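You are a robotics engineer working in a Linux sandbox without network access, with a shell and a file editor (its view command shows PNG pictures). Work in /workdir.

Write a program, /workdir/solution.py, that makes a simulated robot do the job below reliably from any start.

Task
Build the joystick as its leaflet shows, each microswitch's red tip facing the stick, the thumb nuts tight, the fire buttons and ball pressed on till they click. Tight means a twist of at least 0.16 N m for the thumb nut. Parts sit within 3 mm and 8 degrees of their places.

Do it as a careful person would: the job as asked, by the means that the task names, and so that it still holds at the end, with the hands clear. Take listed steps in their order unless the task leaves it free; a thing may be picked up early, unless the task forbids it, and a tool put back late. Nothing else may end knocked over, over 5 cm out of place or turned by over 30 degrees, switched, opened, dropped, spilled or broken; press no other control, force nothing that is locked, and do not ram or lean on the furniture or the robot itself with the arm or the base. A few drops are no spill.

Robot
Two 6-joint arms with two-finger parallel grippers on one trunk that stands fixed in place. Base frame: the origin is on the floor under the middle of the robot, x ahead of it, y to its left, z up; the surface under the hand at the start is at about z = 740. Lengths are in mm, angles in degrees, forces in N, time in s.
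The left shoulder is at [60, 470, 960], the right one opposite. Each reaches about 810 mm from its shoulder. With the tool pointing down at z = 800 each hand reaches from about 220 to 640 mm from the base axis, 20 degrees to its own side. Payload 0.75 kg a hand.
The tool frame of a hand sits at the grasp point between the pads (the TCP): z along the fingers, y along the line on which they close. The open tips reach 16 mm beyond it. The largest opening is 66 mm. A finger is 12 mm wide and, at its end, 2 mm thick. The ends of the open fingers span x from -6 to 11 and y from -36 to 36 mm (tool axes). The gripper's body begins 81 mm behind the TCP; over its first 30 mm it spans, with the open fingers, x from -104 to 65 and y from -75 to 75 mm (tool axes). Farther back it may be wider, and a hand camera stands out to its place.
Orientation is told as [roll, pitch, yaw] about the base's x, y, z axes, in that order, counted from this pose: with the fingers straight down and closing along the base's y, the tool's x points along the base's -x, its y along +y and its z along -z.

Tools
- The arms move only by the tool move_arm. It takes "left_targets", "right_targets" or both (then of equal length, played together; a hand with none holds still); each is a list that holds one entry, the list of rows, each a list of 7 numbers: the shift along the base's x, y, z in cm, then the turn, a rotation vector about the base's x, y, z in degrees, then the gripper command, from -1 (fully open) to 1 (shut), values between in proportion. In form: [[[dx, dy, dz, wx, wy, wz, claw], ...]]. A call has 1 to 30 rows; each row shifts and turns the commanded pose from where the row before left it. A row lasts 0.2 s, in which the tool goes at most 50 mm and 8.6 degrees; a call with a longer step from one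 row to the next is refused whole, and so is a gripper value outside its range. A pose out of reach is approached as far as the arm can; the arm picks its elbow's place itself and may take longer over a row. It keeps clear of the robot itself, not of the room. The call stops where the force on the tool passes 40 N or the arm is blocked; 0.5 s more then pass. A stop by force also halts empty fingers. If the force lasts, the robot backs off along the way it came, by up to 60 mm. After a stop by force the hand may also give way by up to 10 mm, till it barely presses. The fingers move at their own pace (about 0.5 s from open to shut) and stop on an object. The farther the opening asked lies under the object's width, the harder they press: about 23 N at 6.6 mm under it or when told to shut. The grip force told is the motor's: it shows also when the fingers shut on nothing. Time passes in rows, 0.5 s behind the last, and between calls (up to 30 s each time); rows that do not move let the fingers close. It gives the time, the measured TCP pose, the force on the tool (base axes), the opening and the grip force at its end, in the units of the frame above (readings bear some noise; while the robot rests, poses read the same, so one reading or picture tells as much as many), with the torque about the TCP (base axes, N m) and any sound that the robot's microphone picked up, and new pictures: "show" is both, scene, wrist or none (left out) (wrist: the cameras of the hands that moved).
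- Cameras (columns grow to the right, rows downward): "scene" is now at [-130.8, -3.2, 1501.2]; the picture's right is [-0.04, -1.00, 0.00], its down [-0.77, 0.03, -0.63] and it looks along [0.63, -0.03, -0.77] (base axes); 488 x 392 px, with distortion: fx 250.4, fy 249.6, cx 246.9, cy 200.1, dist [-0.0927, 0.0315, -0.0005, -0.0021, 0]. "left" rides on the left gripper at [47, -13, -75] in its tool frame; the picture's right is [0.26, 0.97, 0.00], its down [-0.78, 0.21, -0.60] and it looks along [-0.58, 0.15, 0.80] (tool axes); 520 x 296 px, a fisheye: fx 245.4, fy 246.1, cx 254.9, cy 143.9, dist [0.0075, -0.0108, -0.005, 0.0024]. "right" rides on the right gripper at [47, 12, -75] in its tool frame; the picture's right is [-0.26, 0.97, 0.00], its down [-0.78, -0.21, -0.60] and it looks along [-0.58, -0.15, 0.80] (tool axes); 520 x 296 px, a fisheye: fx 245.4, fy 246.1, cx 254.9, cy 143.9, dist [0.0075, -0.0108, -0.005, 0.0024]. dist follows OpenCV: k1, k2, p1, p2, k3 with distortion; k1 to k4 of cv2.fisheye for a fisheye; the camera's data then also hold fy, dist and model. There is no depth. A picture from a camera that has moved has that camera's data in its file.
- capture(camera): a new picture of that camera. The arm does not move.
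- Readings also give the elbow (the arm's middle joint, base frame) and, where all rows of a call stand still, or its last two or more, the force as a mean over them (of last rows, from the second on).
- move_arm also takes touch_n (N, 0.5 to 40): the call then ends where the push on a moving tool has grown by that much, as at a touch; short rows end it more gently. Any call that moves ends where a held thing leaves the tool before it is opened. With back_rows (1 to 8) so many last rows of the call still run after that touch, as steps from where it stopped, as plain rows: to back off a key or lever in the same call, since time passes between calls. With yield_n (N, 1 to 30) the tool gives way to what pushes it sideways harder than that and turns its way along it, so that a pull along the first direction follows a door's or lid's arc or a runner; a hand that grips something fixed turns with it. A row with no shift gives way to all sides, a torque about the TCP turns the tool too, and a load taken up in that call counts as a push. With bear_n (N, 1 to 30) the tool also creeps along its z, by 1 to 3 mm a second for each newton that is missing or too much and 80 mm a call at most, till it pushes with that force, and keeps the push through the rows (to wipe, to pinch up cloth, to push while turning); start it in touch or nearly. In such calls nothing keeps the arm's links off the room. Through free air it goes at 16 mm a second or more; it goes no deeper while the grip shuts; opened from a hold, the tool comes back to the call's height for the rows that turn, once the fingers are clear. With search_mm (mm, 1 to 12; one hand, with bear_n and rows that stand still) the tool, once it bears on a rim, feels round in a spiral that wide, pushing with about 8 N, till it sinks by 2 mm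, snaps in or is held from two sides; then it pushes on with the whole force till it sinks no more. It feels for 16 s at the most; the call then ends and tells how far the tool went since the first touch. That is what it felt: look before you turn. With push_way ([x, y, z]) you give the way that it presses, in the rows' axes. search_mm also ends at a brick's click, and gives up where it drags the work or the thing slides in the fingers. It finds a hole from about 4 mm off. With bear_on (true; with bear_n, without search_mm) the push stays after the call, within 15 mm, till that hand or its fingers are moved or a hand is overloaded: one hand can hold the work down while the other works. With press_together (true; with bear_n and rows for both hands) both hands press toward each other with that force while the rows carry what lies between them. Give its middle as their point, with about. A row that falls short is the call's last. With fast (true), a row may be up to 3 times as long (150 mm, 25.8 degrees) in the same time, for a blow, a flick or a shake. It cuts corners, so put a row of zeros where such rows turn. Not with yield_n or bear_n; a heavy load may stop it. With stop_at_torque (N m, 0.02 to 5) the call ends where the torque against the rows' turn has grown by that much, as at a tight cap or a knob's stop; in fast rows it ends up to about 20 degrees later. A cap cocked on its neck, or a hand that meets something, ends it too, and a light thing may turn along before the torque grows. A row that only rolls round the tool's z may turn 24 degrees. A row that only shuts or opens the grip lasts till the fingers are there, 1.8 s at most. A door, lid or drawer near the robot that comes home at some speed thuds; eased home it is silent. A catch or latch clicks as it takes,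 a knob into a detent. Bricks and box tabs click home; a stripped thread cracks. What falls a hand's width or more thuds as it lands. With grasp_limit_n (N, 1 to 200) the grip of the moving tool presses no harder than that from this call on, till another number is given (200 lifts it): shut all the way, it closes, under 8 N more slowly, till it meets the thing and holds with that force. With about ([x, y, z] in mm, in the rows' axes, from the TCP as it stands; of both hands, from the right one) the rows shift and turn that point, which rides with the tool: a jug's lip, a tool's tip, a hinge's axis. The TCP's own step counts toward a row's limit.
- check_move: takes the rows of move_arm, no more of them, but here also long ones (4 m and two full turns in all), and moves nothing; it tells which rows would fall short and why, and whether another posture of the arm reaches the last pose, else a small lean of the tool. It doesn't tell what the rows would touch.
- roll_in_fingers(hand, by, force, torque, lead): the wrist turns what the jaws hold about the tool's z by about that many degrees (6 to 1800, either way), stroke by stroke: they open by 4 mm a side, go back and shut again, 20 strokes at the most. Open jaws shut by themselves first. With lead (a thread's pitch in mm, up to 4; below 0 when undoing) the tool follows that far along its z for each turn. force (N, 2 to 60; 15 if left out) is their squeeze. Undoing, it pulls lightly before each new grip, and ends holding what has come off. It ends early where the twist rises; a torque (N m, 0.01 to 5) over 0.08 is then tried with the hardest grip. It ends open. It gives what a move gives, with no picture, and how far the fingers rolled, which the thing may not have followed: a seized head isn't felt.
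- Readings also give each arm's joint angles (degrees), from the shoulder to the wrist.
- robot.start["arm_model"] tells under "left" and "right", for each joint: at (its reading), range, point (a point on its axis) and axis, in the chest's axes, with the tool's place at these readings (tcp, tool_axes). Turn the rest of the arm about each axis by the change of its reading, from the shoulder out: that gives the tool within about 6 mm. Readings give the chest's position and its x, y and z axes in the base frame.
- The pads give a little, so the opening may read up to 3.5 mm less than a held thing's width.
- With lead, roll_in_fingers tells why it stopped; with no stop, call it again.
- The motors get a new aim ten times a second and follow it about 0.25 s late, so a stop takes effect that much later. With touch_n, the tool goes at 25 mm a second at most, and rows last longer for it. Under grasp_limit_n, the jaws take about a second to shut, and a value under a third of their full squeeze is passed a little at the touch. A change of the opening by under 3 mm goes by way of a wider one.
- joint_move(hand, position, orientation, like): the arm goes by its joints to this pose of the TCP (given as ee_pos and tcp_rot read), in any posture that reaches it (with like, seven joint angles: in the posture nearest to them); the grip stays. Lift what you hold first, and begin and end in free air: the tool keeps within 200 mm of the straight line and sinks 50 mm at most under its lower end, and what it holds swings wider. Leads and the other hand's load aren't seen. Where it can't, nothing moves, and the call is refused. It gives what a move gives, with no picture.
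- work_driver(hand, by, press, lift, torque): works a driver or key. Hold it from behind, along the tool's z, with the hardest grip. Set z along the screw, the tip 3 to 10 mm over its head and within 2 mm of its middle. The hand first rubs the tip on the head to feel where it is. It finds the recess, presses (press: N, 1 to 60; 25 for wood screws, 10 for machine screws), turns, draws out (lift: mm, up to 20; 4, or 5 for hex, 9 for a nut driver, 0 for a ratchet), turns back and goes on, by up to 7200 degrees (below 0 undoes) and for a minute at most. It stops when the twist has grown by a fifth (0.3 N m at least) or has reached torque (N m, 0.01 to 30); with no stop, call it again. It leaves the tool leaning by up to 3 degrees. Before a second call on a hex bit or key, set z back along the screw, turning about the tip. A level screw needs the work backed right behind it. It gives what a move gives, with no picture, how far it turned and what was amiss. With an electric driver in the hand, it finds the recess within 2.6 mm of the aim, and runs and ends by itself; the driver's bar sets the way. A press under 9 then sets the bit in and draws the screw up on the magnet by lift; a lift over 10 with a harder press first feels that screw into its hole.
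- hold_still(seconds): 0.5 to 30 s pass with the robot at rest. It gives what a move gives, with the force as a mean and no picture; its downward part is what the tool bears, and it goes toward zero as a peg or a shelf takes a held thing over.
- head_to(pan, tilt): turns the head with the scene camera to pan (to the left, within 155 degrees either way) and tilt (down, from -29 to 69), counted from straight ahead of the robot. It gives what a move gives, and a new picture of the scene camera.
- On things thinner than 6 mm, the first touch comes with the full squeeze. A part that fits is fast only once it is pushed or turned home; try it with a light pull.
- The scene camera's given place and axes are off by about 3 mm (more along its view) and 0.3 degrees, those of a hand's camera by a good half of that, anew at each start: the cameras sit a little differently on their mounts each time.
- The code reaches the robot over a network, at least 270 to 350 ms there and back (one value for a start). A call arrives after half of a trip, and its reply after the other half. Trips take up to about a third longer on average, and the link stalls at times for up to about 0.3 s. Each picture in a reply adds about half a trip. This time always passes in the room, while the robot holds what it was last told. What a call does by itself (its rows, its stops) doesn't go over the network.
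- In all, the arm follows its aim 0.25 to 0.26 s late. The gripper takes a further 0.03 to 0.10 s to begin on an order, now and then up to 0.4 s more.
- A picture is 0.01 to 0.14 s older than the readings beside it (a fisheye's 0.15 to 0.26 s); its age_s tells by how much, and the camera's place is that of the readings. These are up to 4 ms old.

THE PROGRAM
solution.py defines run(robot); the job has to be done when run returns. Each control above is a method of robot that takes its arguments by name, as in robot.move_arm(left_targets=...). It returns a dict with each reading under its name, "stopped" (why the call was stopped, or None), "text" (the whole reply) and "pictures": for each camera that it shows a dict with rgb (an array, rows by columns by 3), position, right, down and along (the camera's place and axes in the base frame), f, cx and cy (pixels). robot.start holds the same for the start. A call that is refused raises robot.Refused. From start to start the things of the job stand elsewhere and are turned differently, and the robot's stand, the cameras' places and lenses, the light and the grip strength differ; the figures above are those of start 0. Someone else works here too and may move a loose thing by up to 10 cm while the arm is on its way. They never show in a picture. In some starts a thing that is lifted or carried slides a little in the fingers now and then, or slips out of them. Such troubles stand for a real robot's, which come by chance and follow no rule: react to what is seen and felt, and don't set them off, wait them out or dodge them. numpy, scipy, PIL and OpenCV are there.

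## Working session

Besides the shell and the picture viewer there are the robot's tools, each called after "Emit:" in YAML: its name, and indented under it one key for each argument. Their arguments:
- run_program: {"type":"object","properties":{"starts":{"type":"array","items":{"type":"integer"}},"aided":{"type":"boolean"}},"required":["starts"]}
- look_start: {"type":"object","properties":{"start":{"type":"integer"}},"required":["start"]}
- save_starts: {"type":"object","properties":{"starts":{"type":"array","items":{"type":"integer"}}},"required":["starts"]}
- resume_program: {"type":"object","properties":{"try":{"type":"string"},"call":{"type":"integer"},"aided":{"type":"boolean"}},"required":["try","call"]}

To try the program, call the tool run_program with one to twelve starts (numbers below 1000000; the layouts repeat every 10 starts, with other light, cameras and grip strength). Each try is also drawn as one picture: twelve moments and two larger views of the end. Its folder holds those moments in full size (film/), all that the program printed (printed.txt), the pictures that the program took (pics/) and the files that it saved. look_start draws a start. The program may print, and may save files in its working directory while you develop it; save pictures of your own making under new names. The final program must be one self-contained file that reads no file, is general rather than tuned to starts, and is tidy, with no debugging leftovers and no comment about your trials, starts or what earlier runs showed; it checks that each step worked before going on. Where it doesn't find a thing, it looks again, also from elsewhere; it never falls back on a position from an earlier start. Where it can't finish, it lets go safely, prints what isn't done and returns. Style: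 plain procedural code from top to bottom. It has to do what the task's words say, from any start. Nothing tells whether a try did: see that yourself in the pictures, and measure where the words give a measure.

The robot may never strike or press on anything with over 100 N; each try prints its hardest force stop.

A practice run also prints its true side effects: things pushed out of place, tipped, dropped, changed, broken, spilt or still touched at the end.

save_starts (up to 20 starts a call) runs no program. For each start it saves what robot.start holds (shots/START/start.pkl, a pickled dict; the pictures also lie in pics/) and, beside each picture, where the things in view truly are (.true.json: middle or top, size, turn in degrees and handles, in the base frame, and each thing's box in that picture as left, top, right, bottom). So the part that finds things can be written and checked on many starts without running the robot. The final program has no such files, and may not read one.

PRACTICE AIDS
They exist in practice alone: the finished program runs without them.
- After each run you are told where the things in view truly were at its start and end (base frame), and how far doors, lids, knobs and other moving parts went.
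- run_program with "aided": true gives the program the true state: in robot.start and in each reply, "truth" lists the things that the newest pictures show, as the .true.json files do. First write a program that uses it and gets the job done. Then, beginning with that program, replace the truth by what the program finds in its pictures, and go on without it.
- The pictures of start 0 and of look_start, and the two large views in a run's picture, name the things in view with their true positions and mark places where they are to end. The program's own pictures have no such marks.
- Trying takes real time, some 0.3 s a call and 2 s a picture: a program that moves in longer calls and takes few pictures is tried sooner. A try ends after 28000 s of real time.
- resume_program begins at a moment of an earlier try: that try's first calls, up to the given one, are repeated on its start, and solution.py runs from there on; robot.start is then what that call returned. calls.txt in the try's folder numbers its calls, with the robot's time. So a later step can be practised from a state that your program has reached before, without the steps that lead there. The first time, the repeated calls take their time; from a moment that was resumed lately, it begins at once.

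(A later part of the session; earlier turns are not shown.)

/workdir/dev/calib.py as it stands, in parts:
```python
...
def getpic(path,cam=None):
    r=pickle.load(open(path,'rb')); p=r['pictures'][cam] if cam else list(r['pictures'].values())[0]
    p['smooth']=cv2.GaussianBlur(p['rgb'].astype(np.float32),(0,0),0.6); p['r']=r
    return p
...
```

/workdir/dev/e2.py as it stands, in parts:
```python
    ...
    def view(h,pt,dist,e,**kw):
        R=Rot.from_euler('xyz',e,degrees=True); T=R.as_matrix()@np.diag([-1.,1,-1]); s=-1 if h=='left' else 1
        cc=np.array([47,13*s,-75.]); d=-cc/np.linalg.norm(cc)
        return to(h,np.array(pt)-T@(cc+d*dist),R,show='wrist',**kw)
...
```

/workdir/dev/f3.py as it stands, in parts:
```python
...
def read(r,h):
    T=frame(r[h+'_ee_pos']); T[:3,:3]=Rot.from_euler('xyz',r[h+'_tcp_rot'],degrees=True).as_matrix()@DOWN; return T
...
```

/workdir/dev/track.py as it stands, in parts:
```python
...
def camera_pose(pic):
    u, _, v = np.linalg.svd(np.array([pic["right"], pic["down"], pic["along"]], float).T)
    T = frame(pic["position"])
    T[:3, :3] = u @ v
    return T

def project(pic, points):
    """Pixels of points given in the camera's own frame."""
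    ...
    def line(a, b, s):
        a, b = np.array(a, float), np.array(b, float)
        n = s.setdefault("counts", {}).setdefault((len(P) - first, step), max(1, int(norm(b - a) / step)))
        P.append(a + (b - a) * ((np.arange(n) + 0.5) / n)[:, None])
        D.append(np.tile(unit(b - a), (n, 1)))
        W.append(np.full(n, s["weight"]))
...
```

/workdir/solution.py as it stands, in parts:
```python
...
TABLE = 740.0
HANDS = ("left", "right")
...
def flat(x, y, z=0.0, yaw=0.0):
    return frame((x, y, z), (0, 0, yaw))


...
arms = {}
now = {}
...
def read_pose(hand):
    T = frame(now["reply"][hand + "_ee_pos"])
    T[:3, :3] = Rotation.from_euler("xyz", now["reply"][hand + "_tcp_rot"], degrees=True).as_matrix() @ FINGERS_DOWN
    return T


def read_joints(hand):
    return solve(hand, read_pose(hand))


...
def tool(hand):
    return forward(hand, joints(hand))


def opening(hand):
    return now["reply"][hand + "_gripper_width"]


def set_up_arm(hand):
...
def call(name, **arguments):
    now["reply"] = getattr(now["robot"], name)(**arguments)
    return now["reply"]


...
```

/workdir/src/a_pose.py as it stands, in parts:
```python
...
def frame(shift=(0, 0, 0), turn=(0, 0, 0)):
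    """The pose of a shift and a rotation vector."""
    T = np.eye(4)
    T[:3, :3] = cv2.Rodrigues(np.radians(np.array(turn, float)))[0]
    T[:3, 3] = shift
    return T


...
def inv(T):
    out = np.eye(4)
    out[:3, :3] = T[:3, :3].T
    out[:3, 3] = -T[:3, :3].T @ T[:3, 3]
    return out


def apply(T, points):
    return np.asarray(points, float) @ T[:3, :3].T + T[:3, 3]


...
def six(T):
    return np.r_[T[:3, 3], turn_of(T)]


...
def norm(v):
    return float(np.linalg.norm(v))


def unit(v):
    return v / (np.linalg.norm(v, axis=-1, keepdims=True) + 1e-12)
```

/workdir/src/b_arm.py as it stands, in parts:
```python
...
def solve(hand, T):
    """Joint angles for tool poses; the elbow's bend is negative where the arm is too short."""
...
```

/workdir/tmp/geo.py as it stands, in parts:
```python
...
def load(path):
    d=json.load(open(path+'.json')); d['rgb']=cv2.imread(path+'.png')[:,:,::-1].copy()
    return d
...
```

```bash
cd /workdir
cat > dev/o1.py <<'E'
from calib import *
ims=[]
X,Y=np.meshgrid(np.arange(780,180,-2.),np.arange(660,-660,-2.),indexing='ij')
for s in (0,1,4,6,8,9):
    st=pickle.load(open(f'../shots/{s}/start.pkl','rb')); p=st['pictures']['scene']
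    uv=project(p,apply(inv(camera_pose(p)),np.stack([X,Y,0*X+746],-1))).astype(np.float32)
    im=cv2.remap(p['rgb'],uv[...,0],uv[...,1],cv2.INTER_CUBIC)[:,:,::-1]; ims.append(cv2.resize(im,None,fx=1.35,fy=1.35))
    print(np.median(im[150:250,200:450].reshape(-1,3),0)[::-1])
cv2.imwrite('../tmp/a.png',np.vstack([np.hstack(ims[i:i+2]) for i in (0,2,4)]))
E
cd dev; python3 o1.py
```

```text
[135. 145. 151.]
[130. 142. 146.]
[126. 142. 144.]
[113. 134. 147.]
[122. 142. 154.]
[152. 161. 172.]
```

View /workdir/tmp/a.png

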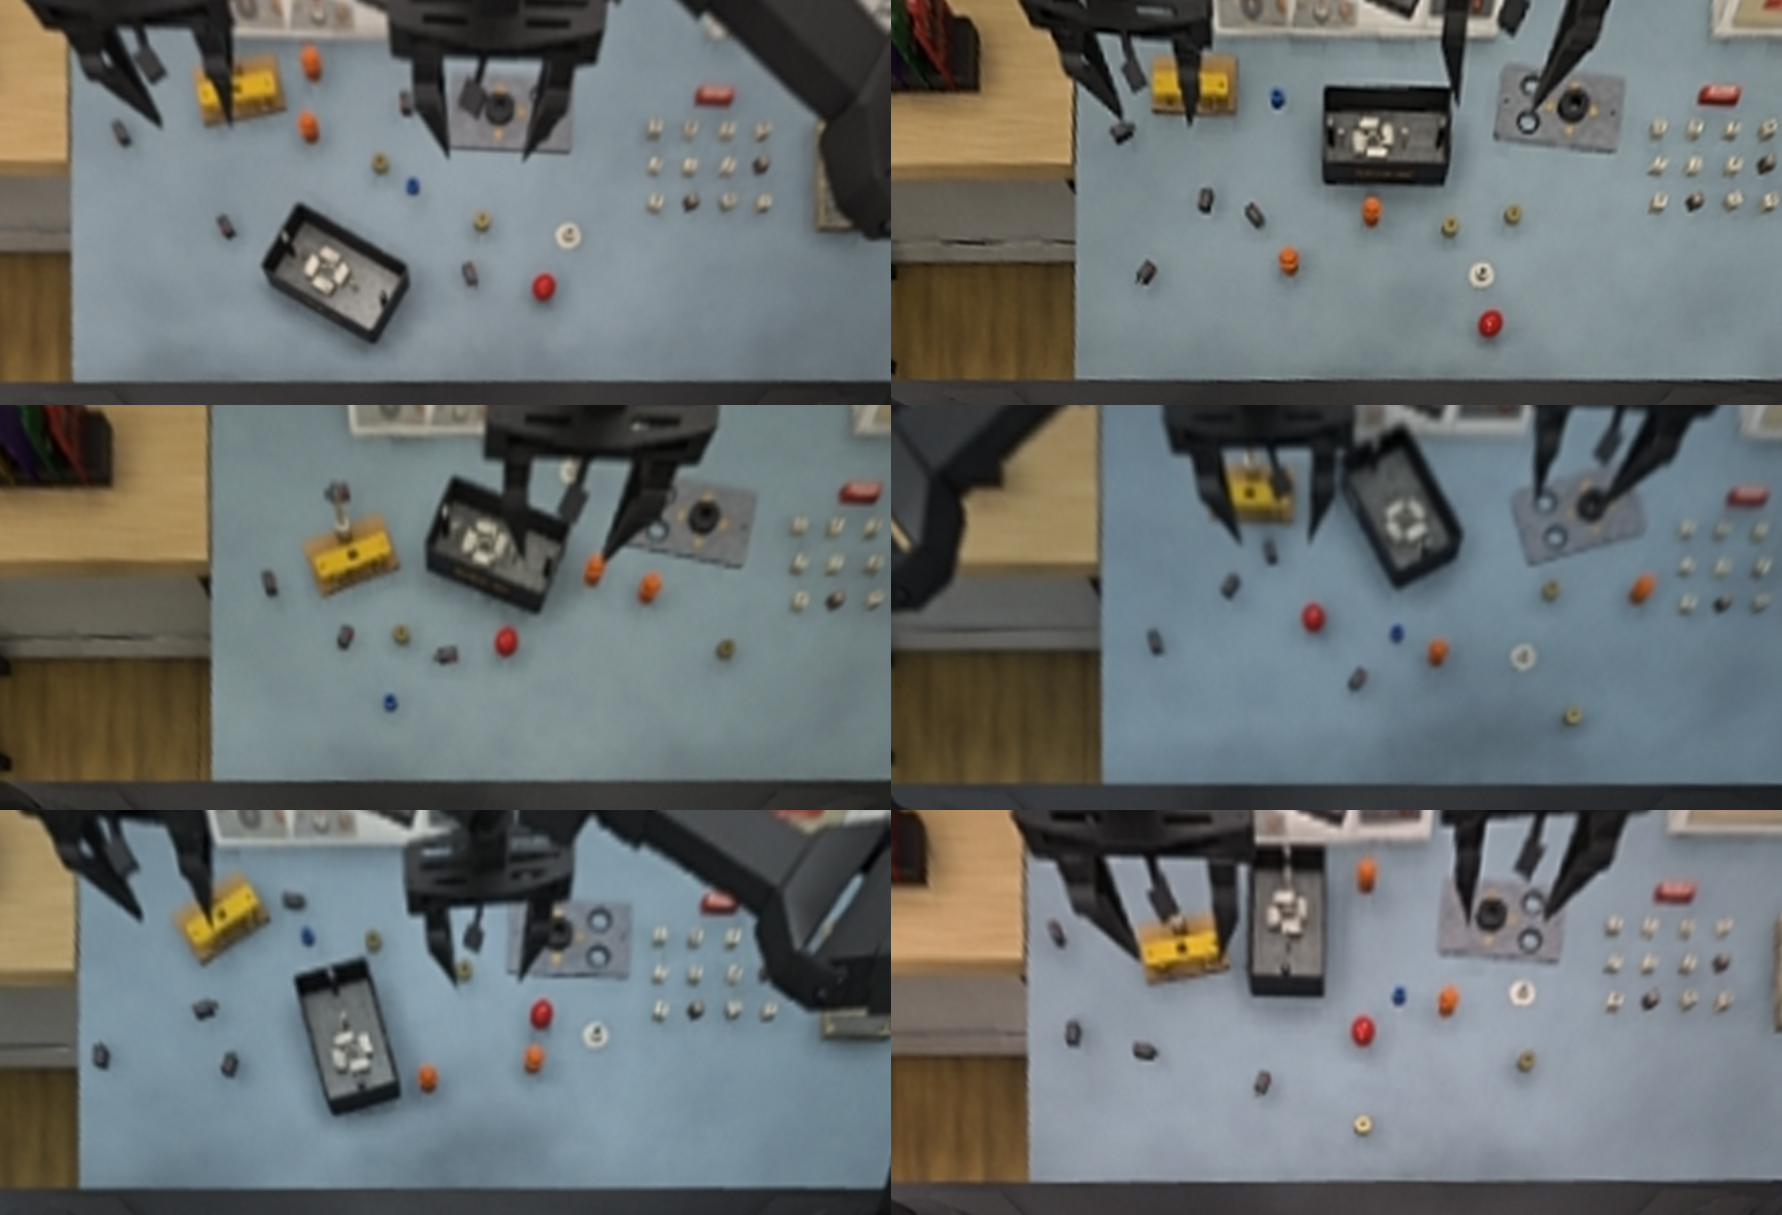

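```bash
cd /workdir/dev; cat > o2.py <<'E'
from calib import *
ims=[]
X,Y=np.meshgrid(np.arange(500,0,-2.),np.arange(400,-400,-2.),indexing='ij')
for s,h in ((0,'right'),(0,'scene'),(9,'left'),(5,'right'),(8,'right'),(6,'left')):
    st=pickle.load(open(f'../shots/{s}/start.pkl','rb')); p=st['pictures'][h]; print(p['position'])
    uv=project(p,apply(inv(camera_pose(p)),np.stack([X,Y,0*X+740],-1))).astype(np.float32)
    im=cv2.remap(p['rgb'],uv[...,0],uv[...,1],cv2.INTER_CUBIC)[:,:,::-1]; im=(255*(im/255)**.6).astype(np.uint8)
    for x in (100,200,300): cv2.line(im,(0,(500-x)//2),(20,(500-x)//2),(0,0,255))
    ims.append(im)
cv2.imwrite('../tmp/a.png',np.vstack([np.hstack(ims[i:i+3]) for i in (0,3)]))
E
python3 o2.py
```

```text
[ 241.1  -28.6 1135.5]
[-130.8   -3.2 1501.2]
[ 213.8  115.9 1159.7]
[ 237.   -46.1 1125.4]
[ 305.5  -23.  1031. ]
[ 302.7   47.3 1089.3]
```

View /workdir/tmp/a.png

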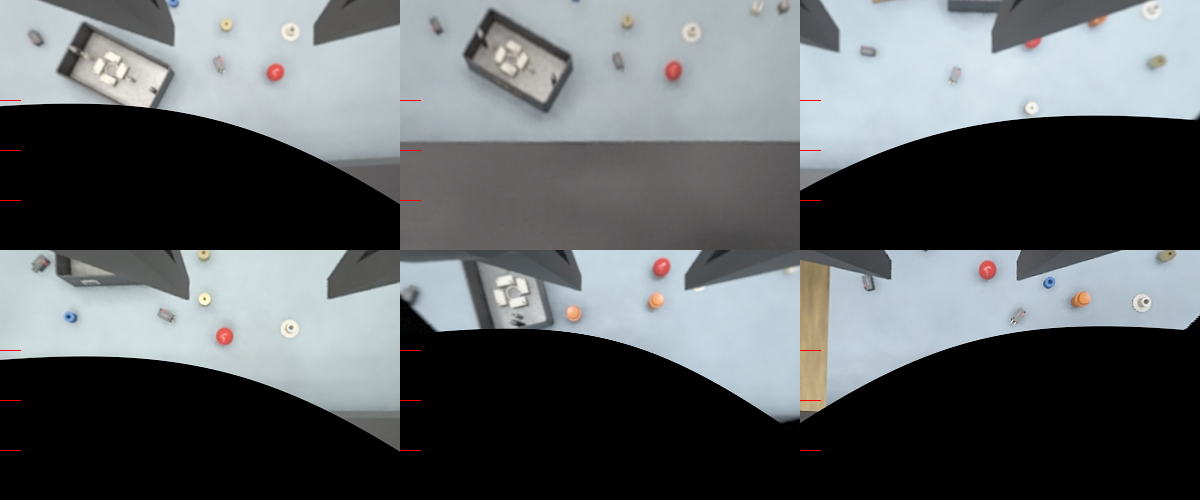

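```bash
cd /workdir
cat > src/c_edge.py <<'E'
# ------------------------------------------------------------------------- cameras and edge fitting

TABLE_COLOUR = (135, 155, 168)
BLACK, DARK, GREY, CREAM = (52, 50, 52), (15, 15, 15), (85, 82, 83), (205, 195, 175)
STEEL, SHINY, PLATE, BRASS = (170, 170, 170), (141, 140, 139), (125, 122, 128), (150, 140, 90)
RED, ORANGE, YELLOW, WOOD, BLUE = (200, 50, 45), (225, 110, 45), (220, 180, 35), (175, 135, 80), (50, 90, 160)


def project(pic, points):
    """Pixels of points in the base frame."""
    x, y, z = np.moveaxis(apply(inv(pic["pose"]), points), -1, 0)
    k = pic["dist"]
    if pic["model"] == "fisheye":
        r = np.hypot(x, y) + 1e-9
        t = np.minimum(np.arctan2(r, z), 1.5)
        s = t * (1 + k[0] * t**2 + k[1] * t**4 + k[2] * t**6 + k[3] * t**8) / r
        u, v = s * x, s * y
    else:
        x, y = x / np.maximum(z, 1), y / np.maximum(z, 1)
        r2 = x * x + y * y
        s = 1 + k[0] * r2 + k[1] * r2**2 + k[4] * r2**3
        u = s * x + 2 * k[2] * x * y + k[3] * (r2 + 2 * x * x)
        v = s * y + k[2] * (r2 + 2 * y * y) + 2 * k[3] * x * y
    return np.stack([pic["f"] * u + pic["cx"], pic["fy"] * v + pic["cy"]], -1)


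def rays(pic, pixels):
    """Directions, in the base frame, of the rays through pixels."""
    K = np.array([[pic["f"], 0, pic["cx"]], [0, pic["fy"], pic["cy"]], [0, 0, 1]])
    undistort = cv2.fisheye.undistortPoints if pic["model"] == "fisheye" else cv2.undistortPoints
    plane = undistort(np.array(pixels, float).reshape(-1, 1, 2), K, np.array(pic["dist"], float)).reshape(-1, 2)
    return unit(np.c_[plane, np.ones(len(plane))]) @ pic["pose"][:3, :3].T


def sample(image, pixels):
    pixels = pixels.astype(np.float32)
    return cv2.remap(image, pixels[..., 0], pixels[..., 1], cv2.INTER_LINEAR)


def block(x, y, half_x, half_y, z0, z1, colour, hole=None, corner=0.5, weight=1.0):
    return dict(form="block", at=np.array([x, y]), half=np.array([half_x, half_y]), z=(z0, z1),
                colour=colour, hole=hole, corner=corner, weight=weight)


def rod(x, y, radius, z0, z1, colour, hole=None, weight=1.0):
    return dict(form="rod", at=np.array([x, y]), half=radius, z=(z0, z1), colour=colour, hole=hole, weight=weight)


def globe(radius, top, colour):
    return dict(rod(0, 0, radius, 0, top, colour), form="globe", middle=np.array([0, 0, top - radius]))


def crossing(offset, way, radius):
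    """Where rays enter and leave a circle or a sphere about the origin."""
    a, b = (way * way).sum(1) + 1e-12, way @ offset
    disc = b * b - a * (offset @ offset - radius * radius)
    root = np.sqrt(np.maximum(disc, 0))
    return np.where(disc > 0, (-b - root) / a, np.inf), np.where(disc > 0, (-b + root) / a, -np.inf)


def side_span(solid, half, eye, way):
    """Where rays enter and leave a solid, its top and bottom left aside."""
    if solid["form"] == "globe":
        return crossing(eye - solid["middle"], way, half)
    offset = eye[:2] - solid["at"]
    if solid["form"] == "rod":
        return crossing(offset, way[:, :2], half)
    t0, t1 = (-np.array(half) - offset) / way[:, :2], (np.array(half) - offset) / way[:, :2]
    return np.minimum(t0, t1).max(1), np.maximum(t0, t1).min(1)


def cast(pic, bodies, pixels):
    """Range and rough colour that a list of (solids, pose) would show at pixels."""
    ways = rays(pic, pixels)
    depth, colour = np.full(len(ways), np.inf), np.tile(np.array(TABLE_COLOUR, float), (len(ways), 1))
    for solids, T in bodies:
        eye, way = apply(inv(T), pic["pose"][:3, 3]), ways @ T[:3, :3] + 1e-12
        for s in solids:
            za, zb = (s["z"][0] - eye[2]) / way[:, 2], (s["z"][1] - eye[2]) / way[:, 2]
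            face = np.minimum(za, zb)
            t0, t1 = side_span(s, s["half"], eye, way)
            t0, t1 = np.maximum(t0, face), np.minimum(t1, np.maximum(za, zb))
            if s["hole"] is not None:
                h0, h1 = side_span(s, s["hole"], eye, way)
                t0 = np.where((h0 < t0) & (t0 < h1), h1, t0)
            hit = (t0 < t1) & (t0 > 0) & (t0 < depth)
            depth[hit] = t0[hit]
            colour[hit] = np.where(t0[hit] == face[hit], 1.0, 0.8 if s["form"] == "globe" else 0.5)[:, None] * s["colour"]
    return depth, colour


def segment(a, b, step):
    a, b = np.array(a, float), np.array(b, float)
    count = max(1, int(norm(b - a) / step))
    return a + (b - a) * ((np.arange(count) + 0.5) / count)[:, None], np.tile(unit(b - a), (count, 1))


def circle(middle, radius, step, u=(1, 0, 0), v=(0, 1, 0)):
    a = np.linspace(0, 2 * np.pi, max(8, int(6.3 * radius / step)), endpoint=False)[:, None]
    return middle + radius * (np.cos(a) * u + np.sin(a) * v), np.cos(a) * v - np.sin(a) * u


def edges_of(solid, eye, step):
    """Runs of points and directions along the edges of a solid, as seen from eye."""
    (x, y), (z0, z1), size = solid["at"], solid["z"], solid["half"]
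    if solid["form"] == "globe":
        to_eye = eye - solid["middle"]
        part, u = (size / norm(to_eye)) ** 2, unit(np.cross(to_eye, (1, 0.3, 0)))
        return [circle(solid["middle"] + part * to_eye, size * np.sqrt(1 - part), step, u, unit(np.cross(to_eye, u)))]
    runs = []
    for half in [size] if solid["hole"] is None else [size, solid["hole"]]:
        for z in (z1, z0) if z1 - z0 > 1.5 else (z1,):
            if solid["form"] == "rod":
                runs.append(circle((x, y, z), half, step))
                continue
            (hx, hy), c = half, solid["corner"]
            for k in (-1, 1):
                runs.append(segment((x - hx + c, y + k * hy, z), (x + hx - c, y + k * hy, z), step))
                runs.append(segment((x + k * hx, y - hy + c, z), (x + k * hx, y + hy - c, z), step))
    if solid["form"] == "rod":
        dx, dy = eye[:2] - (x, y)
        angles = np.arctan2(dy, dx) + np.arccos(min(1.0, size / (np.hypot(dx, dy) + 1e-9))) * np.array([-1, 1])
        sides = size * np.c_[np.cos(angles), np.sin(angles)]
    else:
        sides = size * np.array([(1, 1), (1, -1), (-1, 1), (-1, -1)]) if solid["corner"] < 1 else []
    if z1 - z0 >= 3:
        runs += [segment((x + dx, y + dy, z0 + 0.7), (x + dx, y + dy, z1 - 0.7), step) for dx, dy in sides]
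    return runs


def normals(pic, points, ways):
    return unit(project(pic, points + 0.1 * ways) - project(pic, points))[:, ::-1] * (1, -1)


def visible_edges(pic, solids, T, others, step):
    """Edge points that a picture should show, with their weight, normal and expected change of colour."""
    eye = pic["pose"][:3, 3]
    runs = [(p, d, np.full(len(p), s["weight"])) for s in solids if s["weight"] for p, d in edges_of(s, apply(inv(T), eye), step)]
    points, ways, weight = (np.concatenate(column) for column in zip(*runs))
    keep = sample(pic["free"], project(pic, apply(T, points))[None])[0] == 255
    if keep.sum() < 8:
        return None
    points, ways, weight, X = points[keep], ways[keep], weight[keep], apply(T, points[keep])
    uv, across = project(pic, X), normals(pic, X, ways @ T[:3, :3].T)
    depth, colour = cast(pic, [(solids, T), *others], np.vstack([uv + k * across for k in (-0.2, 0.2, -1.6, 1.6)]))
    depth, colour = depth.reshape(4, -1), colour.reshape(4, -1, 3)
    change, away = colour[1] - colour[0], np.linalg.norm(X - eye, axis=1)
    contrast = np.linalg.norm(change, axis=1)
    grazing = (ways[:, 2] != 0) * 3.0
    seen = (np.abs(depth[:2] - away).min(0) < 0.012 * away + grazing) & (contrast > 25)
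    crowded = np.linalg.norm(colour[3] - colour[2] - change, axis=1) > 0.35 * contrast
    shiny = (colour[:2] == SHINY).all(2).any(0) & (colour[:2].mean(2).min(0) > 75)
    if seen.sum() < 8:
        return None
    return points[seen], (weight * np.where(crowded, 0.25, 1.0))[seen], across[seen], unit(change[seen]), shiny[seen]


def find_edges(pic, uv, across, change, shiny, reach):
    """How far along its normal each expected edge truly lies (pixels), and how strong it is."""
    s = np.arange(-reach - 1, reach + 1.01, 0.5)
    profile = sample(pic["smooth"], uv[:, None] + across[:, None] * s[None, :, None])
    slope = np.einsum("nsc,nc->ns", profile[:, 2:] - profile[:, :-2], change)
    slope = np.where(shiny[:, None], np.abs(slope), slope)
    peak = (slope[:, 1:-1] >= slope[:, :-2]) & (slope[:, 1:-1] >= slope[:, 2:])
    score = peak * np.sqrt(np.maximum(slope[:, 1:-1], 0)) * np.exp(-0.5 * (s[2:-2] / (0.8 * reach)) ** 2)
    i, n = score.argmax(1) + 1, np.arange(len(uv))
    a, b, c = slope[n, i - 1], slope[n, i], slope[n, i + 1]
    return s[i + 1] + 0.25 * np.clip((a - c) / np.minimum(a - 2 * b + c, -1e-6), -1, 1), np.where(score.max(1) > 0, b, 0)


def fit(pic, solids, guess, doubt, reaches=(8, 5, 3, 2, 2), others=(), pivot=(0, 0, 0)):
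    """Refine a pose by the edges in a picture. Doubt is how far the guess may be off, in its own axes about the pivot.

    Gives the pose, the share of the expected edges that were found, and the information that they carry."""
    T, hinge = guess, frame(pivot)
    step = max(1.0, max(np.max(s["half"]) for s in solids) / 40)
    for reach in reaches:
        edges = visible_edges(pic, solids, T, others, step)
        if edges is None:
            return guess, 0.0, np.zeros((6, 6))
        points, weight, across, change, shiny = edges
        uv = project(pic, apply(T, points))
        shift, strength = find_edges(pic, uv, across, change, shiny, reach)
        nudged = [apply(T @ hinge @ frame(e[:3], e[3:]), points - pivot) for e in 0.05 * np.eye(6)]
        J = ((project(pic, np.array(nudged)) - uv) * across).sum(2).T / 0.05
        off, stiff, x = six(inv(guess @ hinge) @ T @ hinge), np.diag(1 / np.square(doubt)), np.zeros(6)
        trust = weight * np.clip((strength - 3) / 12, 0, 1) / max(0.6, 0.2 * reach) ** 2
        for scale in np.geomspace(reach, max(0.6, 0.18 * reach), 6):
            weighted = J.T * trust / (1 + ((shift - J @ x) / scale) ** 2) ** 2
            x = np.linalg.solve(weighted @ J + stiff, weighted @ shift - stiff @ off)
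        T = T @ hinge @ frame(x[:3], x[3:]) @ inv(hinge)
    return T, (weight * (strength > 5) * (np.abs(shift - J @ x) < 0.9)).sum() / weight.sum(), weighted @ J


E
cd dev; cat > m4.py <<'E'
from calib import *
import sys
D='/workdir/runs/004_start0/'
ims=[]
for n,box in (('gate0',(150,20,400,200)),('gate1',(150,20,400,200)),('nut0',(150,20,400,200)),('btn0',(150,20,400,200)),('cover0',(130,10,380,190)),('ball0',(150,20,400,200))):
    im=getpic(D+n+'.pkl')['rgb'][box[1]:box[3],box[0]:box[2],::-1][::-1,::-1]; ims.append(cv2.resize((255*(im/255)**.75).astype(np.uint8),None,fx=2.5,fy=2.5,interpolation=cv2.INTER_CUBIC))
cv2.imwrite('../tmp/a.png',np.vstack([np.hstack(ims[:3]),np.hstack(ims[3:])]))
E
python3 m4.py; cp ../tmp/a.png ../tmp/b.png; python3 m3.py | grep -v '^$' | cut -c1-330
```

```text
sw0 0.8; sw1 0.79; sw2 0.88; sw3 0.9; sw4 0.84; switch
hx=8.01(0.03) H=10.15(0.11) ax=5.04(0.06) ay=11.03(0.06) r=1.41(0.03) mx=-5.18(0.07) my=-5.98(0.07) mh=1.78(0.04) tl=2.01(0.11) ty=-6.02(0.10) tw=2.20(0.08) t0=3.02(0.24) t1=6.85(0.26) c1=-3.42(0.14) c2=3.70(0.16) cw=0.73(0.13) cz=5.04(0.30) med 0.148
bush1 0.94; nut0 0.85; nut1 0.9; btn0 0.07; bush
H=10.97(0.14) r=4.78(0.03) med 0.14
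nut0 0.87; nut1 0.78; btn0 0.81; btn1 0.75; nut
H=11.19(0.18) r=3.09(0.03) med 0.156
wash0 0.88; wash1 0.91; cover0 0.96; washer
t=2.07(0.08) r=4.89(0.04) R=8.64(0.04) H=11.08(0.09) med 0.109
gate1 0.96; case0 0.91; case4 0.9; button
r0=11.53(0.13) h0=17.51(0.33) h1=21.90(0.29) r2=10.61(0.10) H=29.24(0.32) med 0.158
gate0 0.81; gate1 0.74; gate
hy=15.48(0.17) H=5.86(0.09) s=6.79(0.07) px=45.70(0.12) r=2.76(0.08) med 0.132
gate0 0.76; gate1 0.67; shaft
R=9.66(0.10) c0=11.06(0.17) c1=18.01(0.15) r=4.60(0.05) h=67.64(0.22) r2=3.56(0.07) rs=13.68(0.24) med 0.225
cover0 0.54; cover1 0.61; cover
t=3.68(0.04) sx=-17.88(0.11) R=21.56(0.03) r=8.59(0.07) H=13.10(0.06) rh=3.29(0.27) b1x=44.00(0.09) b1y=26.83(0.08) b2x=44.00(0.12) b2y=-27.01(0.06) bo=17.01(0.03) bi=12.21(0.05) med 0.116
```

View /workdir/tmp/b.png

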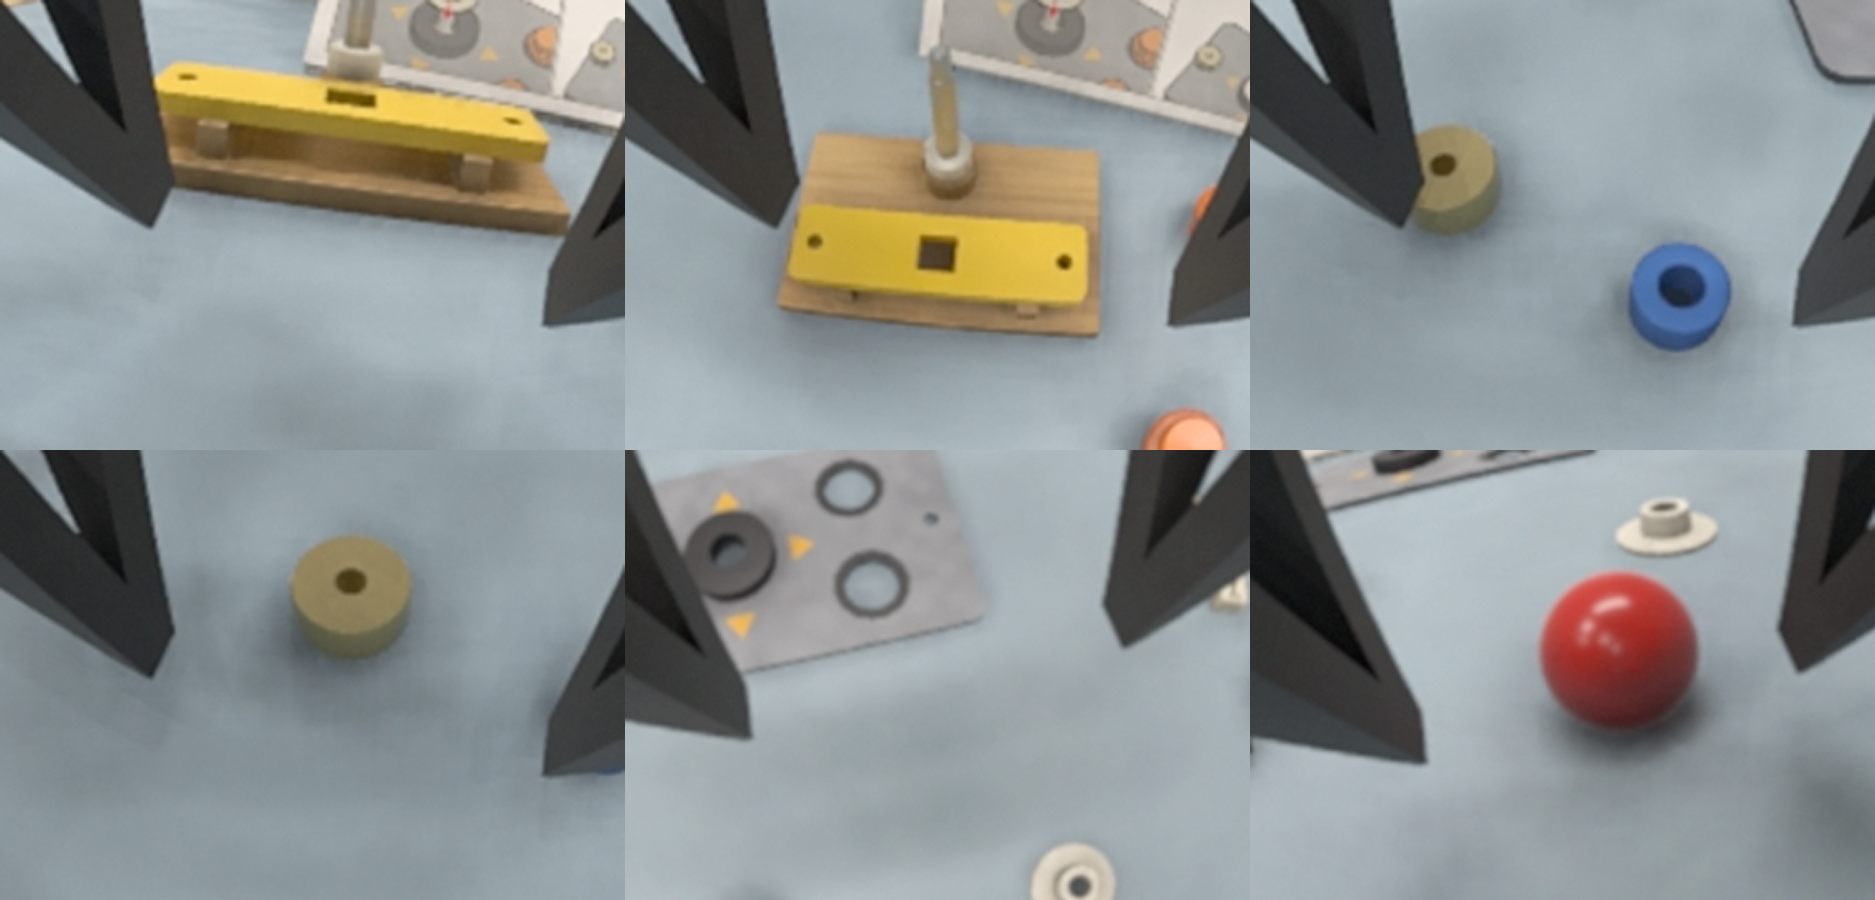

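```bash
cd /workdir; cat > src/d_things.py <<'E'
# ---------------------------------------------------------------------------- the joystick's parts

STICK = -18.0   # the stick's place along the case, whose x axis points to the buttons' end


def case_solids():
    solids = [block(0, 0, 92, 55, 0, 37, BLACK, hole=(89.1, 52.1), corner=7), block(0, 0, 87, 50, 4.5, 5.5, SHINY, corner=3),
              block(0, 0, 89.2, 52.2, 1, 2, (26, 25, 26), weight=0), rod(STICK, 0, 13.1, 5.5, 10.2, CREAM, hole=10.5)]
    for quarter in range(4):
        (x, y, _), *pins = apply(flat(STICK, 0, 0, 90 * quarter), [(21.15, 6, 0), (15.5, -5, 0), (25.5, 17, 0)])
        solids.append(block(x, y, *np.roll((7.25, 14), quarter), 5.5, 17.1, CREAM))
        solids += [rod(x, y, 1.1, 17.1, 22.5, STEEL, weight=0.5) for x, y, _ in pins]
    for end in (-1, 1):
        solids += [rod(STICK + 46 * end, 0, 4.35, 5.5, 28, CREAM), rod(STICK + 46 * end, 0, 2.3, 28, 35.5, STEEL, weight=0.5),
                   rod(79 * end, 0, 5.25, 5.5, 37, BLACK), rod(79 * end, 0, 2.75, 37, 50.5, STEEL, weight=0.5)]
    return solids


SOLIDS = dict(
    case=case_solids(),
    bush=[rod(0, 0, 10, 1, 12, BLUE, hole=4.75)],
    switch=[block(0, 0, 8, 14, 0, 10.1, GREY, corner=1.2), rod(-5, -11, 1.45, 9.1, 10.12, DARK), rod(5, 11, 1.45, 9.1, 10.12, DARK),
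            block(-5.2, -6, 1.8, 1.8, 9.1, 10.12, RED), block(-9, -6, 1, 2.2, 3, 7, RED),
            block(-3.5, 18, 0.8, 4, 4.7, 5.3, BRASS, weight=0.3), block(3.5, 18, 0.8, 4, 4.7, 5.3, BRASS, weight=0.3)],
    shaft=[rod(0, 0, 4.1, 0, 11, SHINY, weight=0.3), rod(0, 0, 9, 11, 18, CREAM), rod(0, 0, 4.1, 18, 68, SHINY), rod(0, 0, 3.2, 68, 80, SHINY)],
    gate=[block(0, 0, 54.1, 15.1, 0, 6, YELLOW, hole=(6.8, 6.8), corner=3), rod(-46, 0, 2.75, 5, 6.02, DARK), rod(46, 0, 2.75, 5, 6.02, DARK)],
    cover=[block(0, 0, 92, 55, 0, 3.5, PLATE, corner=7), rod(STICK, 0, 21.5, 3.5, 13.3, BLACK, hole=8.6),
           rod(-79, 0, 3.3, 2.5, 3.52, DARK, weight=0.3), rod(79, 0, 3.3, 2.5, 3.52, DARK, weight=0.3),
           rod(44, -27, 17, 2.5, 3.52, BLACK, hole=12.2), rod(44, 27, 17, 2.5, 3.52, BLACK, hole=12.2)],
    nut=[rod(0, 0, 6, 0, 3.8, BRASS, weight=0), rod(0, 0, 12, 3.8, 15, BRASS, hole=3.1)],
    button=[rod(0, 0, 11.5, 0, 17.5, ORANGE), rod(0, 0, 14.5, 17.5, 21.9, ORANGE), rod(0, 0, 10.6, 21.9, 29, ORANGE)],
    washer=[rod(0, 0, 18, 0, 2, CREAM, hole=4.9), rod(0, 0, 8.6, 2, 11, CREAM, hole=4.9)],
    ball=[globe(17.5, 32, RED)],
)
ROUND = ("bush", "shaft", "nut", "button", "washer", "ball")


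def hull_points(solids):
    """Points all over the outside of solids."""
    points = []
    for s in solids:
        for z in np.linspace(*s["z"], 7 if s["form"] == "globe" else 2 + int(np.ptp(s["z"]) / 20)):
            if s["form"] == "block":
                points += [(*(s["at"] + s["half"] * (u, v)), z) for u in np.linspace(-1, 1, 2 + int(s["half"][0] / 8))
                           for v in np.linspace(-1, 1, 2 + int(s["half"][1] / 8))]
            else:
                radius = s["half"] if s["form"] == "rod" else np.sqrt(max(1, s["half"] ** 2 - (z - s["middle"][2]) ** 2))
                points += list(circle((*s["at"], z), radius, 5)[0])
    return np.array(points)


HULL = {kind: hull_points(solids) for kind, solids in SOLIDS.items()}


E
cat > src/e_sight.py <<'E'
# --------------------------------------------------------------------------------- finding things

# A finger's outline in the tool frame, y counted from its inner face: back edge, tip, far edge.
FINGER_EDGES = [((14.5, 15.5, -15.5), (8.6, 3.1, 13.9)), ((7.6, 0, 15.85), (0.8, -0.1, 15.65)), ((-2.2, 0.15, 13.4), (-19.3, 4.9, -34.4))]


def finger_points(width, side):
    """Points on the outside of a finger's blade, of its knuckle and of its root."""
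    blade = [(x, y, 16 - d) for d in (0, 4, 9, 16, 25, 35, 45, 55, 68)
             for x, y in ((9.5 + 0.2 * d, 0), (8.1 + 0.2 * d, 2 + 0.43 * d), (-1.1 - 0.27 * d, 0), (-1.1 - 0.3 * d, 2 + 0.3 * d))]
    knuckle = [(x, y, z) for x, z in ((17, -36), (25, -41), (28.5, -50), (27, -60), (10, -60)) for y in (1, 14, 28)]
    root = [(x, y, z) for x, z in ((27, -56), (28, -75), (5, -75), (-20, -60)) for y in (0, 14, 33)]
    return [(np.array(piece, float) + (0, width / 2, 0)) * (1, side, 1) for piece in (blade, knuckle, root)]


def develop(camera):
    """The newest picture of a camera, with its true pose and a mask of what the fingers leave free."""
    pic = dict(now["reply"]["pictures"][camera])
    u, _, v = np.linalg.svd(np.array([pic["right"], pic["down"], pic["along"]], float).T)
    pic["pose"] = frame(pic["position"])
    pic["pose"][:3, :3] = u @ v
    pic["smooth"] = cv2.GaussianBlur(pic["rgb"].astype(np.float32), (0, 0), 0.6)
    free = np.full(pic["rgb"].shape[:2], 255, np.uint8)
    if camera in HANDS:
        mount = arms[camera].setdefault("mount", inv(read_pose(camera)) @ pic["pose"])
        pic["pose"], pic["width"], pic["joints"] = tool(camera) @ mount, opening(camera), read_joints(camera)
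        rows, columns = np.indices(free.shape)
        free[np.hypot(columns - pic["cx"], rows - pic["cy"]) > 250] = 0
        for piece in finger_points(pic["width"], -1) + finger_points(pic["width"], 1):
            cv2.fillConvexPoly(free, cv2.convexHull(project(pic, apply(tool(camera), piece)).round().astype(np.int32)), 0)
    pic["free"] = cv2.erode(free, np.ones((5, 5), np.uint8), borderValue=0)
    return pic


def snap(camera):
    call("capture", camera=camera)
    return develop(camera)


def fit_mount(hand, pics):
    """Correct the camera's place on the hand by where the fingers' edges show."""
    points, ways = (np.concatenate(column) for column in zip(*[segment(a, b, 2.0) for a, b in FINGER_EDGES]))
    shift = np.zeros(3)
    for reach in (14, 10, 6, 3, 2, 2):
        rows = []
        for pic in pics:
            T = pic["pose"] @ inv(arms[hand]["mount"])
            for side in (-1, 1):
                X = apply(T, (points + (0, pic["width"] / 2, 0)) * (1, side, 1) - shift)
                uv, across = project(pic, X), normals(pic, X, ways * (-side, -1, -side) @ T[:3, :3].T)
                off, strength = find_edges(pic, uv, across, np.full(X.shape, 0.577), np.zeros(len(X), bool), reach)
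                J = np.array([((project(pic, X - 0.05 * axis) - uv) * across).sum(1) / 0.05 for axis in T[:3, :3].T]).T
                rows.append(np.c_[J, off][(strength > 25) & (uv[:, 1] < 290)])
        rows = np.vstack(rows)
        shift += least_squares(lambda x: np.r_[rows[:, :3] @ x - rows[:, 3], 0.3 * (shift + x)], np.zeros(3),
                               loss="cauchy", f_scale=max(0.5, reach / 5)).x
    arms[hand]["mount"] = frame(shift) @ arms[hand]["mount"]


def top_view(pic, corner, size, cell):
    """A picture laid flat on the table: how each cell's brightness, redness and blueness differ from the bare table's."""
    X, Y = np.indices(np.round(np.array(size) / cell).astype(int)) * cell + np.reshape(corner, (2, 1, 1))
    uv = project(pic, np.stack([X, Y, np.full(X.shape, TABLE + 6)], -1))
    seen = sample(pic["free"], uv) == 255
    r, g, b = np.moveaxis(np.log(sample(pic["smooth"], uv) + 10), -1, 0)
    tone = np.stack([(r + g + b) / 3, r - g, b - g], -1)
    if seen.sum() < 100:
        return dict(corner=np.array(corner), cell=cell, seen=seen, tone=0 * tone, things=seen & False, eye=pic["pose"][:3, 3])
    table = np.median(tone[seen & (b - r >= np.percentile((b - r)[seen], 60))], 0)
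    for loose in (1.5, 1.0):
        off = tone - table
        bare = (seen & (np.hypot(off[..., 1], off[..., 2]) < 0.05 * loose) & (np.abs(off[..., 0]) < 0.22 * loose)).astype(np.float32)
        box = (int(50 / cell) | 1,) * 2
        table = table + cv2.blur(cv2.blur(off * bare[..., None], box), box) / (cv2.blur(cv2.blur(bare, box), box)[..., None] + 0.01)
    tone = tone - table
    strength = np.hypot(np.hypot(tone[..., 1], tone[..., 2]) / 0.1, tone[..., 0] / np.where(tone[..., 0] > 0, 0.2, 0.45))
    things = seen & (cv2.GaussianBlur(strength, (0, 0), 1.2 / cell) > 1)
    return dict(corner=np.array(corner), cell=cell, seen=seen, tone=tone, things=things, eye=pic["pose"][:3, 3])


def blobs_of(view, mask):
    """The patches of a mask, each with its outline, size and colour."""
    blobs = []
    for contour in cv2.findContours(mask.astype(np.uint8), cv2.RETR_EXTERNAL, cv2.CHAIN_APPROX_NONE)[0]:
        if cv2.contourArea(contour) * view["cell"] ** 2 < 120:
            continue
        inside = cv2.drawContours(np.zeros(mask.shape, np.uint8), [contour], 0, 1, -1) > 0
        tone = view["tone"][inside]
        strength = np.linalg.norm(tone * (0.5, 1, 1), axis=1)
        outline = contour[:, 0, ::-1] * view["cell"] + view["corner"]
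        _, sides, angle = cv2.minAreaRect(outline.astype(np.float32))
        blobs.append(dict(inside=inside, at=np.argwhere(inside).mean(0) * view["cell"] + view["corner"], area=len(tone) * view["cell"] ** 2,
                          length=max(sides), width=min(sides), yaw=angle + 90 * (sides[1] > sides[0]),
                          tone=np.median(tone[strength >= np.median(strength)], 0), dark=(tone[:, 0] < -0.6).mean()))
    return blobs


E
cat > build.sh <<'E'
#!/bin/bash
# usage: build.sh [dev file]
cd /workdir; cat src/[a-z]_*.py $1 > solution.py
E
chmod +x build.sh; cat > dev/lib.py <<'E'
import glob,pickle,json,sys
for f in sorted(glob.glob('/workdir/src/[a-z]_*.py')): exec(compile(open(f).read(),f,'exec'))
np.set_printoptions(suppress=True,linewidth=220,precision=2)
class Fake: pass
def load_start(s):
    Fake.start=pickle.load(open(f'/workdir/shots/{s}/start.pkl','rb')); now.update(robot=Fake,reply=Fake.start)
    for h in HANDS: set_up_arm(h)
def truth(s): return json.load(open(f'/workdir/shots/{s}/pics/000_scene.true.json'))['things']
def overlay(p,items,s=2,g=.7,mask=True):
    im=(255*(p['rgb'][:,:,::-1]/255.)**g).astype(np.uint8); im=cv2.resize(im,None,fx=s,fy=s,interpolation=cv2.INTER_CUBIC)
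    if mask: cv2.drawContours(im,cv2.findContours(cv2.resize(p['free'],None,fx=s,fy=s,interpolation=cv2.INTER_NEAREST),cv2.RETR_LIST,cv2.CHAIN_APPROX_NONE)[0],-1,(255,0,0),1)
    for k,(solids,T) in enumerate(items):
        e=visible_edges(p,solids,T,[it for j,it in enumerate(items) if j!=k],1.5)
        if e is None: continue
        for u in project(p,apply(T,e[0])): cv2.circle(im,tuple((((u+.5)*s-.5)*16).round().astype(int)),14,[(0,255,0),(255,0,255),(0,255,255),(255,255,0)][k%4],-1,cv2.LINE_AA,4)
    return im
def sheet(ims,c,path='/workdir/tmp/a.png'):
    h=max(i.shape[0] for i in ims); w=max(i.shape[1] for i in ims); ims=[cv2.copyMakeBorder(i,0,h-i.shape[0],0,w-i.shape[1],0) for i in ims]
    while len(ims)%c: ims.append(ims[0]*0)
    cv2.imwrite(path,np.vstack([np.hstack(ims[i:i+c]) for i in range(0,len(ims),c)]))
E
cat > dev/v1.py <<'E'
from lib import *
import collections,time
S=collections.defaultdict(list); ims=[]
for s in range(10):
    load_start(s)
    for cam in ('scene','left','right'):
        p=develop(cam)
        if cam!='scene':
            m0=arms[cam]['mount'].copy(); fit_mount(cam,[p]); p=develop(cam)
            if s<3: print(s,cam,arms[cam]['mount'][:3,3])
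        v=top_view(p,(200,-620),(540,1240),2.); B=blobs_of(v,v['things'])
        if s in (0,4,9):
            im=np.where(v['seen'][...,None],np.clip(150*np.exp(v['tone'][...,:1]+np.stack([v['tone'][...,2],0*v['tone'][...,0],v['tone'][...,1]],-1)),0,255),0).astype(np.uint8)
            cv2.drawContours(im,cv2.findContours(v['things'].astype(np.uint8),cv2.RETR_LIST,cv2.CHAIN_APPROX_NONE)[0],-1,(0,255,0),1); ims.append(im[::-1,::-1])
        for t in json.load(open(f'/workdir/shots/{s}/pics/000_{cam}.true.json'))['things']:
            if not B: continue
            b=min(B,key=lambda b:norm(b['at']-t['centre'][:2]))
            if norm(b['at']-t['centre'][:2])<(20 if cam=='scene' else 30): S[t['name'] if 'keycap' not in t['name'] else 'key',cam=='scene'].append([b['area'],b['length'],b['width'],*b['tone'],b['dark']])
for k in sorted(S):
    a=np.array(S[k]); print(k,len(a),'med',np.median(a,0),'p10',np.percentile(a,10,0),'p90',np.percentile(a,90,0))
sheet(ims,3)
E
cd dev; time python3 v1.py
```

```text
0 left [ 45.41 -13.78 -74.34]
0 right [ 49.19  12.61 -78.4 ]
1 left [ 48.18 -11.98 -74.83]
1 right [ 48.42  12.76 -76.68]
2 left [ 44.78 -11.48 -73.04]
2 right [ 49.31  12.25 -76.69]
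('ball top', False) 14 med [1430.     42.     40.     -0.73    1.33   -0.1     0.46] p10 [1361.2    40.     38.     -0.78    1.22   -0.12    0.37] p90 [1769.2    52.22   40.17   -0.67    1.38   -0.08    0.5 ]
('ball top', True) 8 med [1982.     53.89   43.91   -0.56    1.05   -0.05    0.2 ] p10 [1855.6    51.4    42.     -0.61    0.85   -0.07    0.13] p90 [2132.4    56.6    45.48   -0.46    1.1    -0.03    0.26]
('centring bush', False) 9 med [512.    26.    22.    -0.71  -0.3    0.4    0.35] p10 [408.8   23.08  19.43  -0.81  -0.32   0.37   0.26] p90 [573.6   28.    23.    -0.58  -0.29   0.4    0.37]
('centring bush', True) 10 med [562.    28.    22.    -0.55  -0.17   0.27   0.18] p10 [519.6   27.8   20.    -0.65  -0.22   0.23   0.08] p90 [657.2   32.    24.    -0.52  -0.14   0.3    0.31]
('dust washer', False) 12 med [1010.     34.     33.23    0.15    0.12   -0.12    0.01] p10 [844.8   32.    30.2    0.04   0.11  -0.13   0.  ] p90 [1039.6    34.     34.      0.19    0.13   -0.1     0.02]
('dust washer', True) 9 med [1032.     34.     33.94    0.11    0.12   -0.11    0.  ] p10 [901.6   32.    30.     0.08   0.1   -0.12   0.  ] p90 [1064.     35.36   34.      0.13    0.12   -0.1     0.  ]
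('fire button', False) 21 med [1284.     45.58   34.     -0.44    0.69   -0.69    0.15] p10 [532.    38.    15.69  -0.55   0.59  -0.73   0.01] p90 [1596.     58.     40.     -0.21    0.72   -0.45    0.27]
('fire button', True) 13 med [1836.     57.98   38.18   -0.35    0.55   -0.39    0.02] p10 [1684.     52.     38.     -0.38    0.51   -0.47    0.  ] p90 [1971.2    61.76   40.2    -0.28    0.59   -0.31    0.07]
('gate plate', False) 2 med [10676.     150.07   122.98    -0.18     0.28    -1.05     0.08] p10 [10180.     147.59   120.09    -0.2      0.25    -1.15     0.07] p90 [11172.     152.54   125.87    -0.17     0.3     -0.95     0.09]
('joystick case', False) 7 med [19728.     202.47   128.69    -0.59     0.1     -0.05     0.25] p10 [18186.4    197.91   113.09    -0.93     0.09    -0.07     0.22] p90 [23655.2    217.82   155.42    -0.2      0.1     -0.05     0.38]
('joystick case', True) 3 med [25852.     206.5    129.15    -0.79     0.07    -0.03     0.36] p10 [24242.4    201.3    115.39    -0.92     0.06    -0.04     0.28] p90 [28012.     217.75   182.63    -0.67     0.09    -0.03     0.4 ]
('joystick cover', False) 5 med [3404.     66.71   64.4    -0.82    0.09   -0.03    0.48] p10 [1121.6    45.25   33.42   -0.91    0.05   -0.04    0.33] p90 [3540.     69.32   68.21   -0.68    0.1    -0.01    0.51]
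('key', True) 4 med [326.    21.79  15.97   0.03   0.1   -0.1    0.  ] p10 [292.8   20.73  14.51  -0.05   0.09  -0.11   0.  ] p90 [432.    23.51  20.49   0.1    0.11  -0.09   0.  ]
('microswitch', False) 41 med [580.    32.81  20.    -0.64   0.09  -0.02   0.29] p10 [404.    28.    16.    -0.84   0.06  -0.04   0.03] p90 [724.    35.36  24.56  -0.44   0.11  -0.01   0.48]
('microswitch', True) 36 med [492.    30.51  18.    -0.59   0.06  -0.01   0.23] p10 [378.    25.52  14.62  -0.7    0.02  -0.03   0.06] p90 [610.    33.56  21.61  -0.52   0.11   0.     0.43]
('parts rest', False) 1 med [13120.     140.71   130.78    -0.2      0.29    -1.15     0.04] p10 [13120.     140.71   130.78    -0.2      0.29    -1.15     0.04] p90 [13120.     140.71   130.78    -0.2      0.29    -1.15     0.04]
('parts rest', True) 1 med [15168.     149.93   135.14    -0.39     0.3     -0.74     0.32] p10 [15168.     149.93   135.14    -0.39     0.3     -0.74     0.32] p90 [15168.     149.93   135.14    -0.39     0.3     -0.74     0.32]
('stick shaft', False) 5 med [13120.     147.83   131.12    -0.19     0.29    -1.11     0.04] p10 [12725.6    140.29   129.05    -0.2      0.25    -1.16     0.04] p90 [16033.6    227.94   143.33    -0.16     0.3     -0.88     0.07]
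('stick shaft', True) 4 med [15176.     159.97   136.02    -0.29     0.3     -0.89     0.22] p10 [14193.6    149.4    135.27    -0.36     0.28    -0.97     0.11] p90 [16026.8    180.3    138.94    -0.23     0.31    -0.78     0.32]
('thumb nut', False) 24 med [668.    31.08  24.1   -0.26   0.18  -0.38   0.05] p10 [404.    28.    15.05  -0.48   0.13  -0.41   0.  ] p90 [819.2   36.47  26.     0.13   0.2   -0.31   0.11]
('thumb nut', True) 17 med [720.    32.    26.    -0.29   0.13  -0.26   0.  ] p10 [680.8   30.    24.    -0.41   0.12  -0.27   0.  ] p90 [788.    34.    26.87  -0.11   0.15  -0.22   0.  ]
real	0m3.888s
user	0m3.715s
sys	0m0.302s
```

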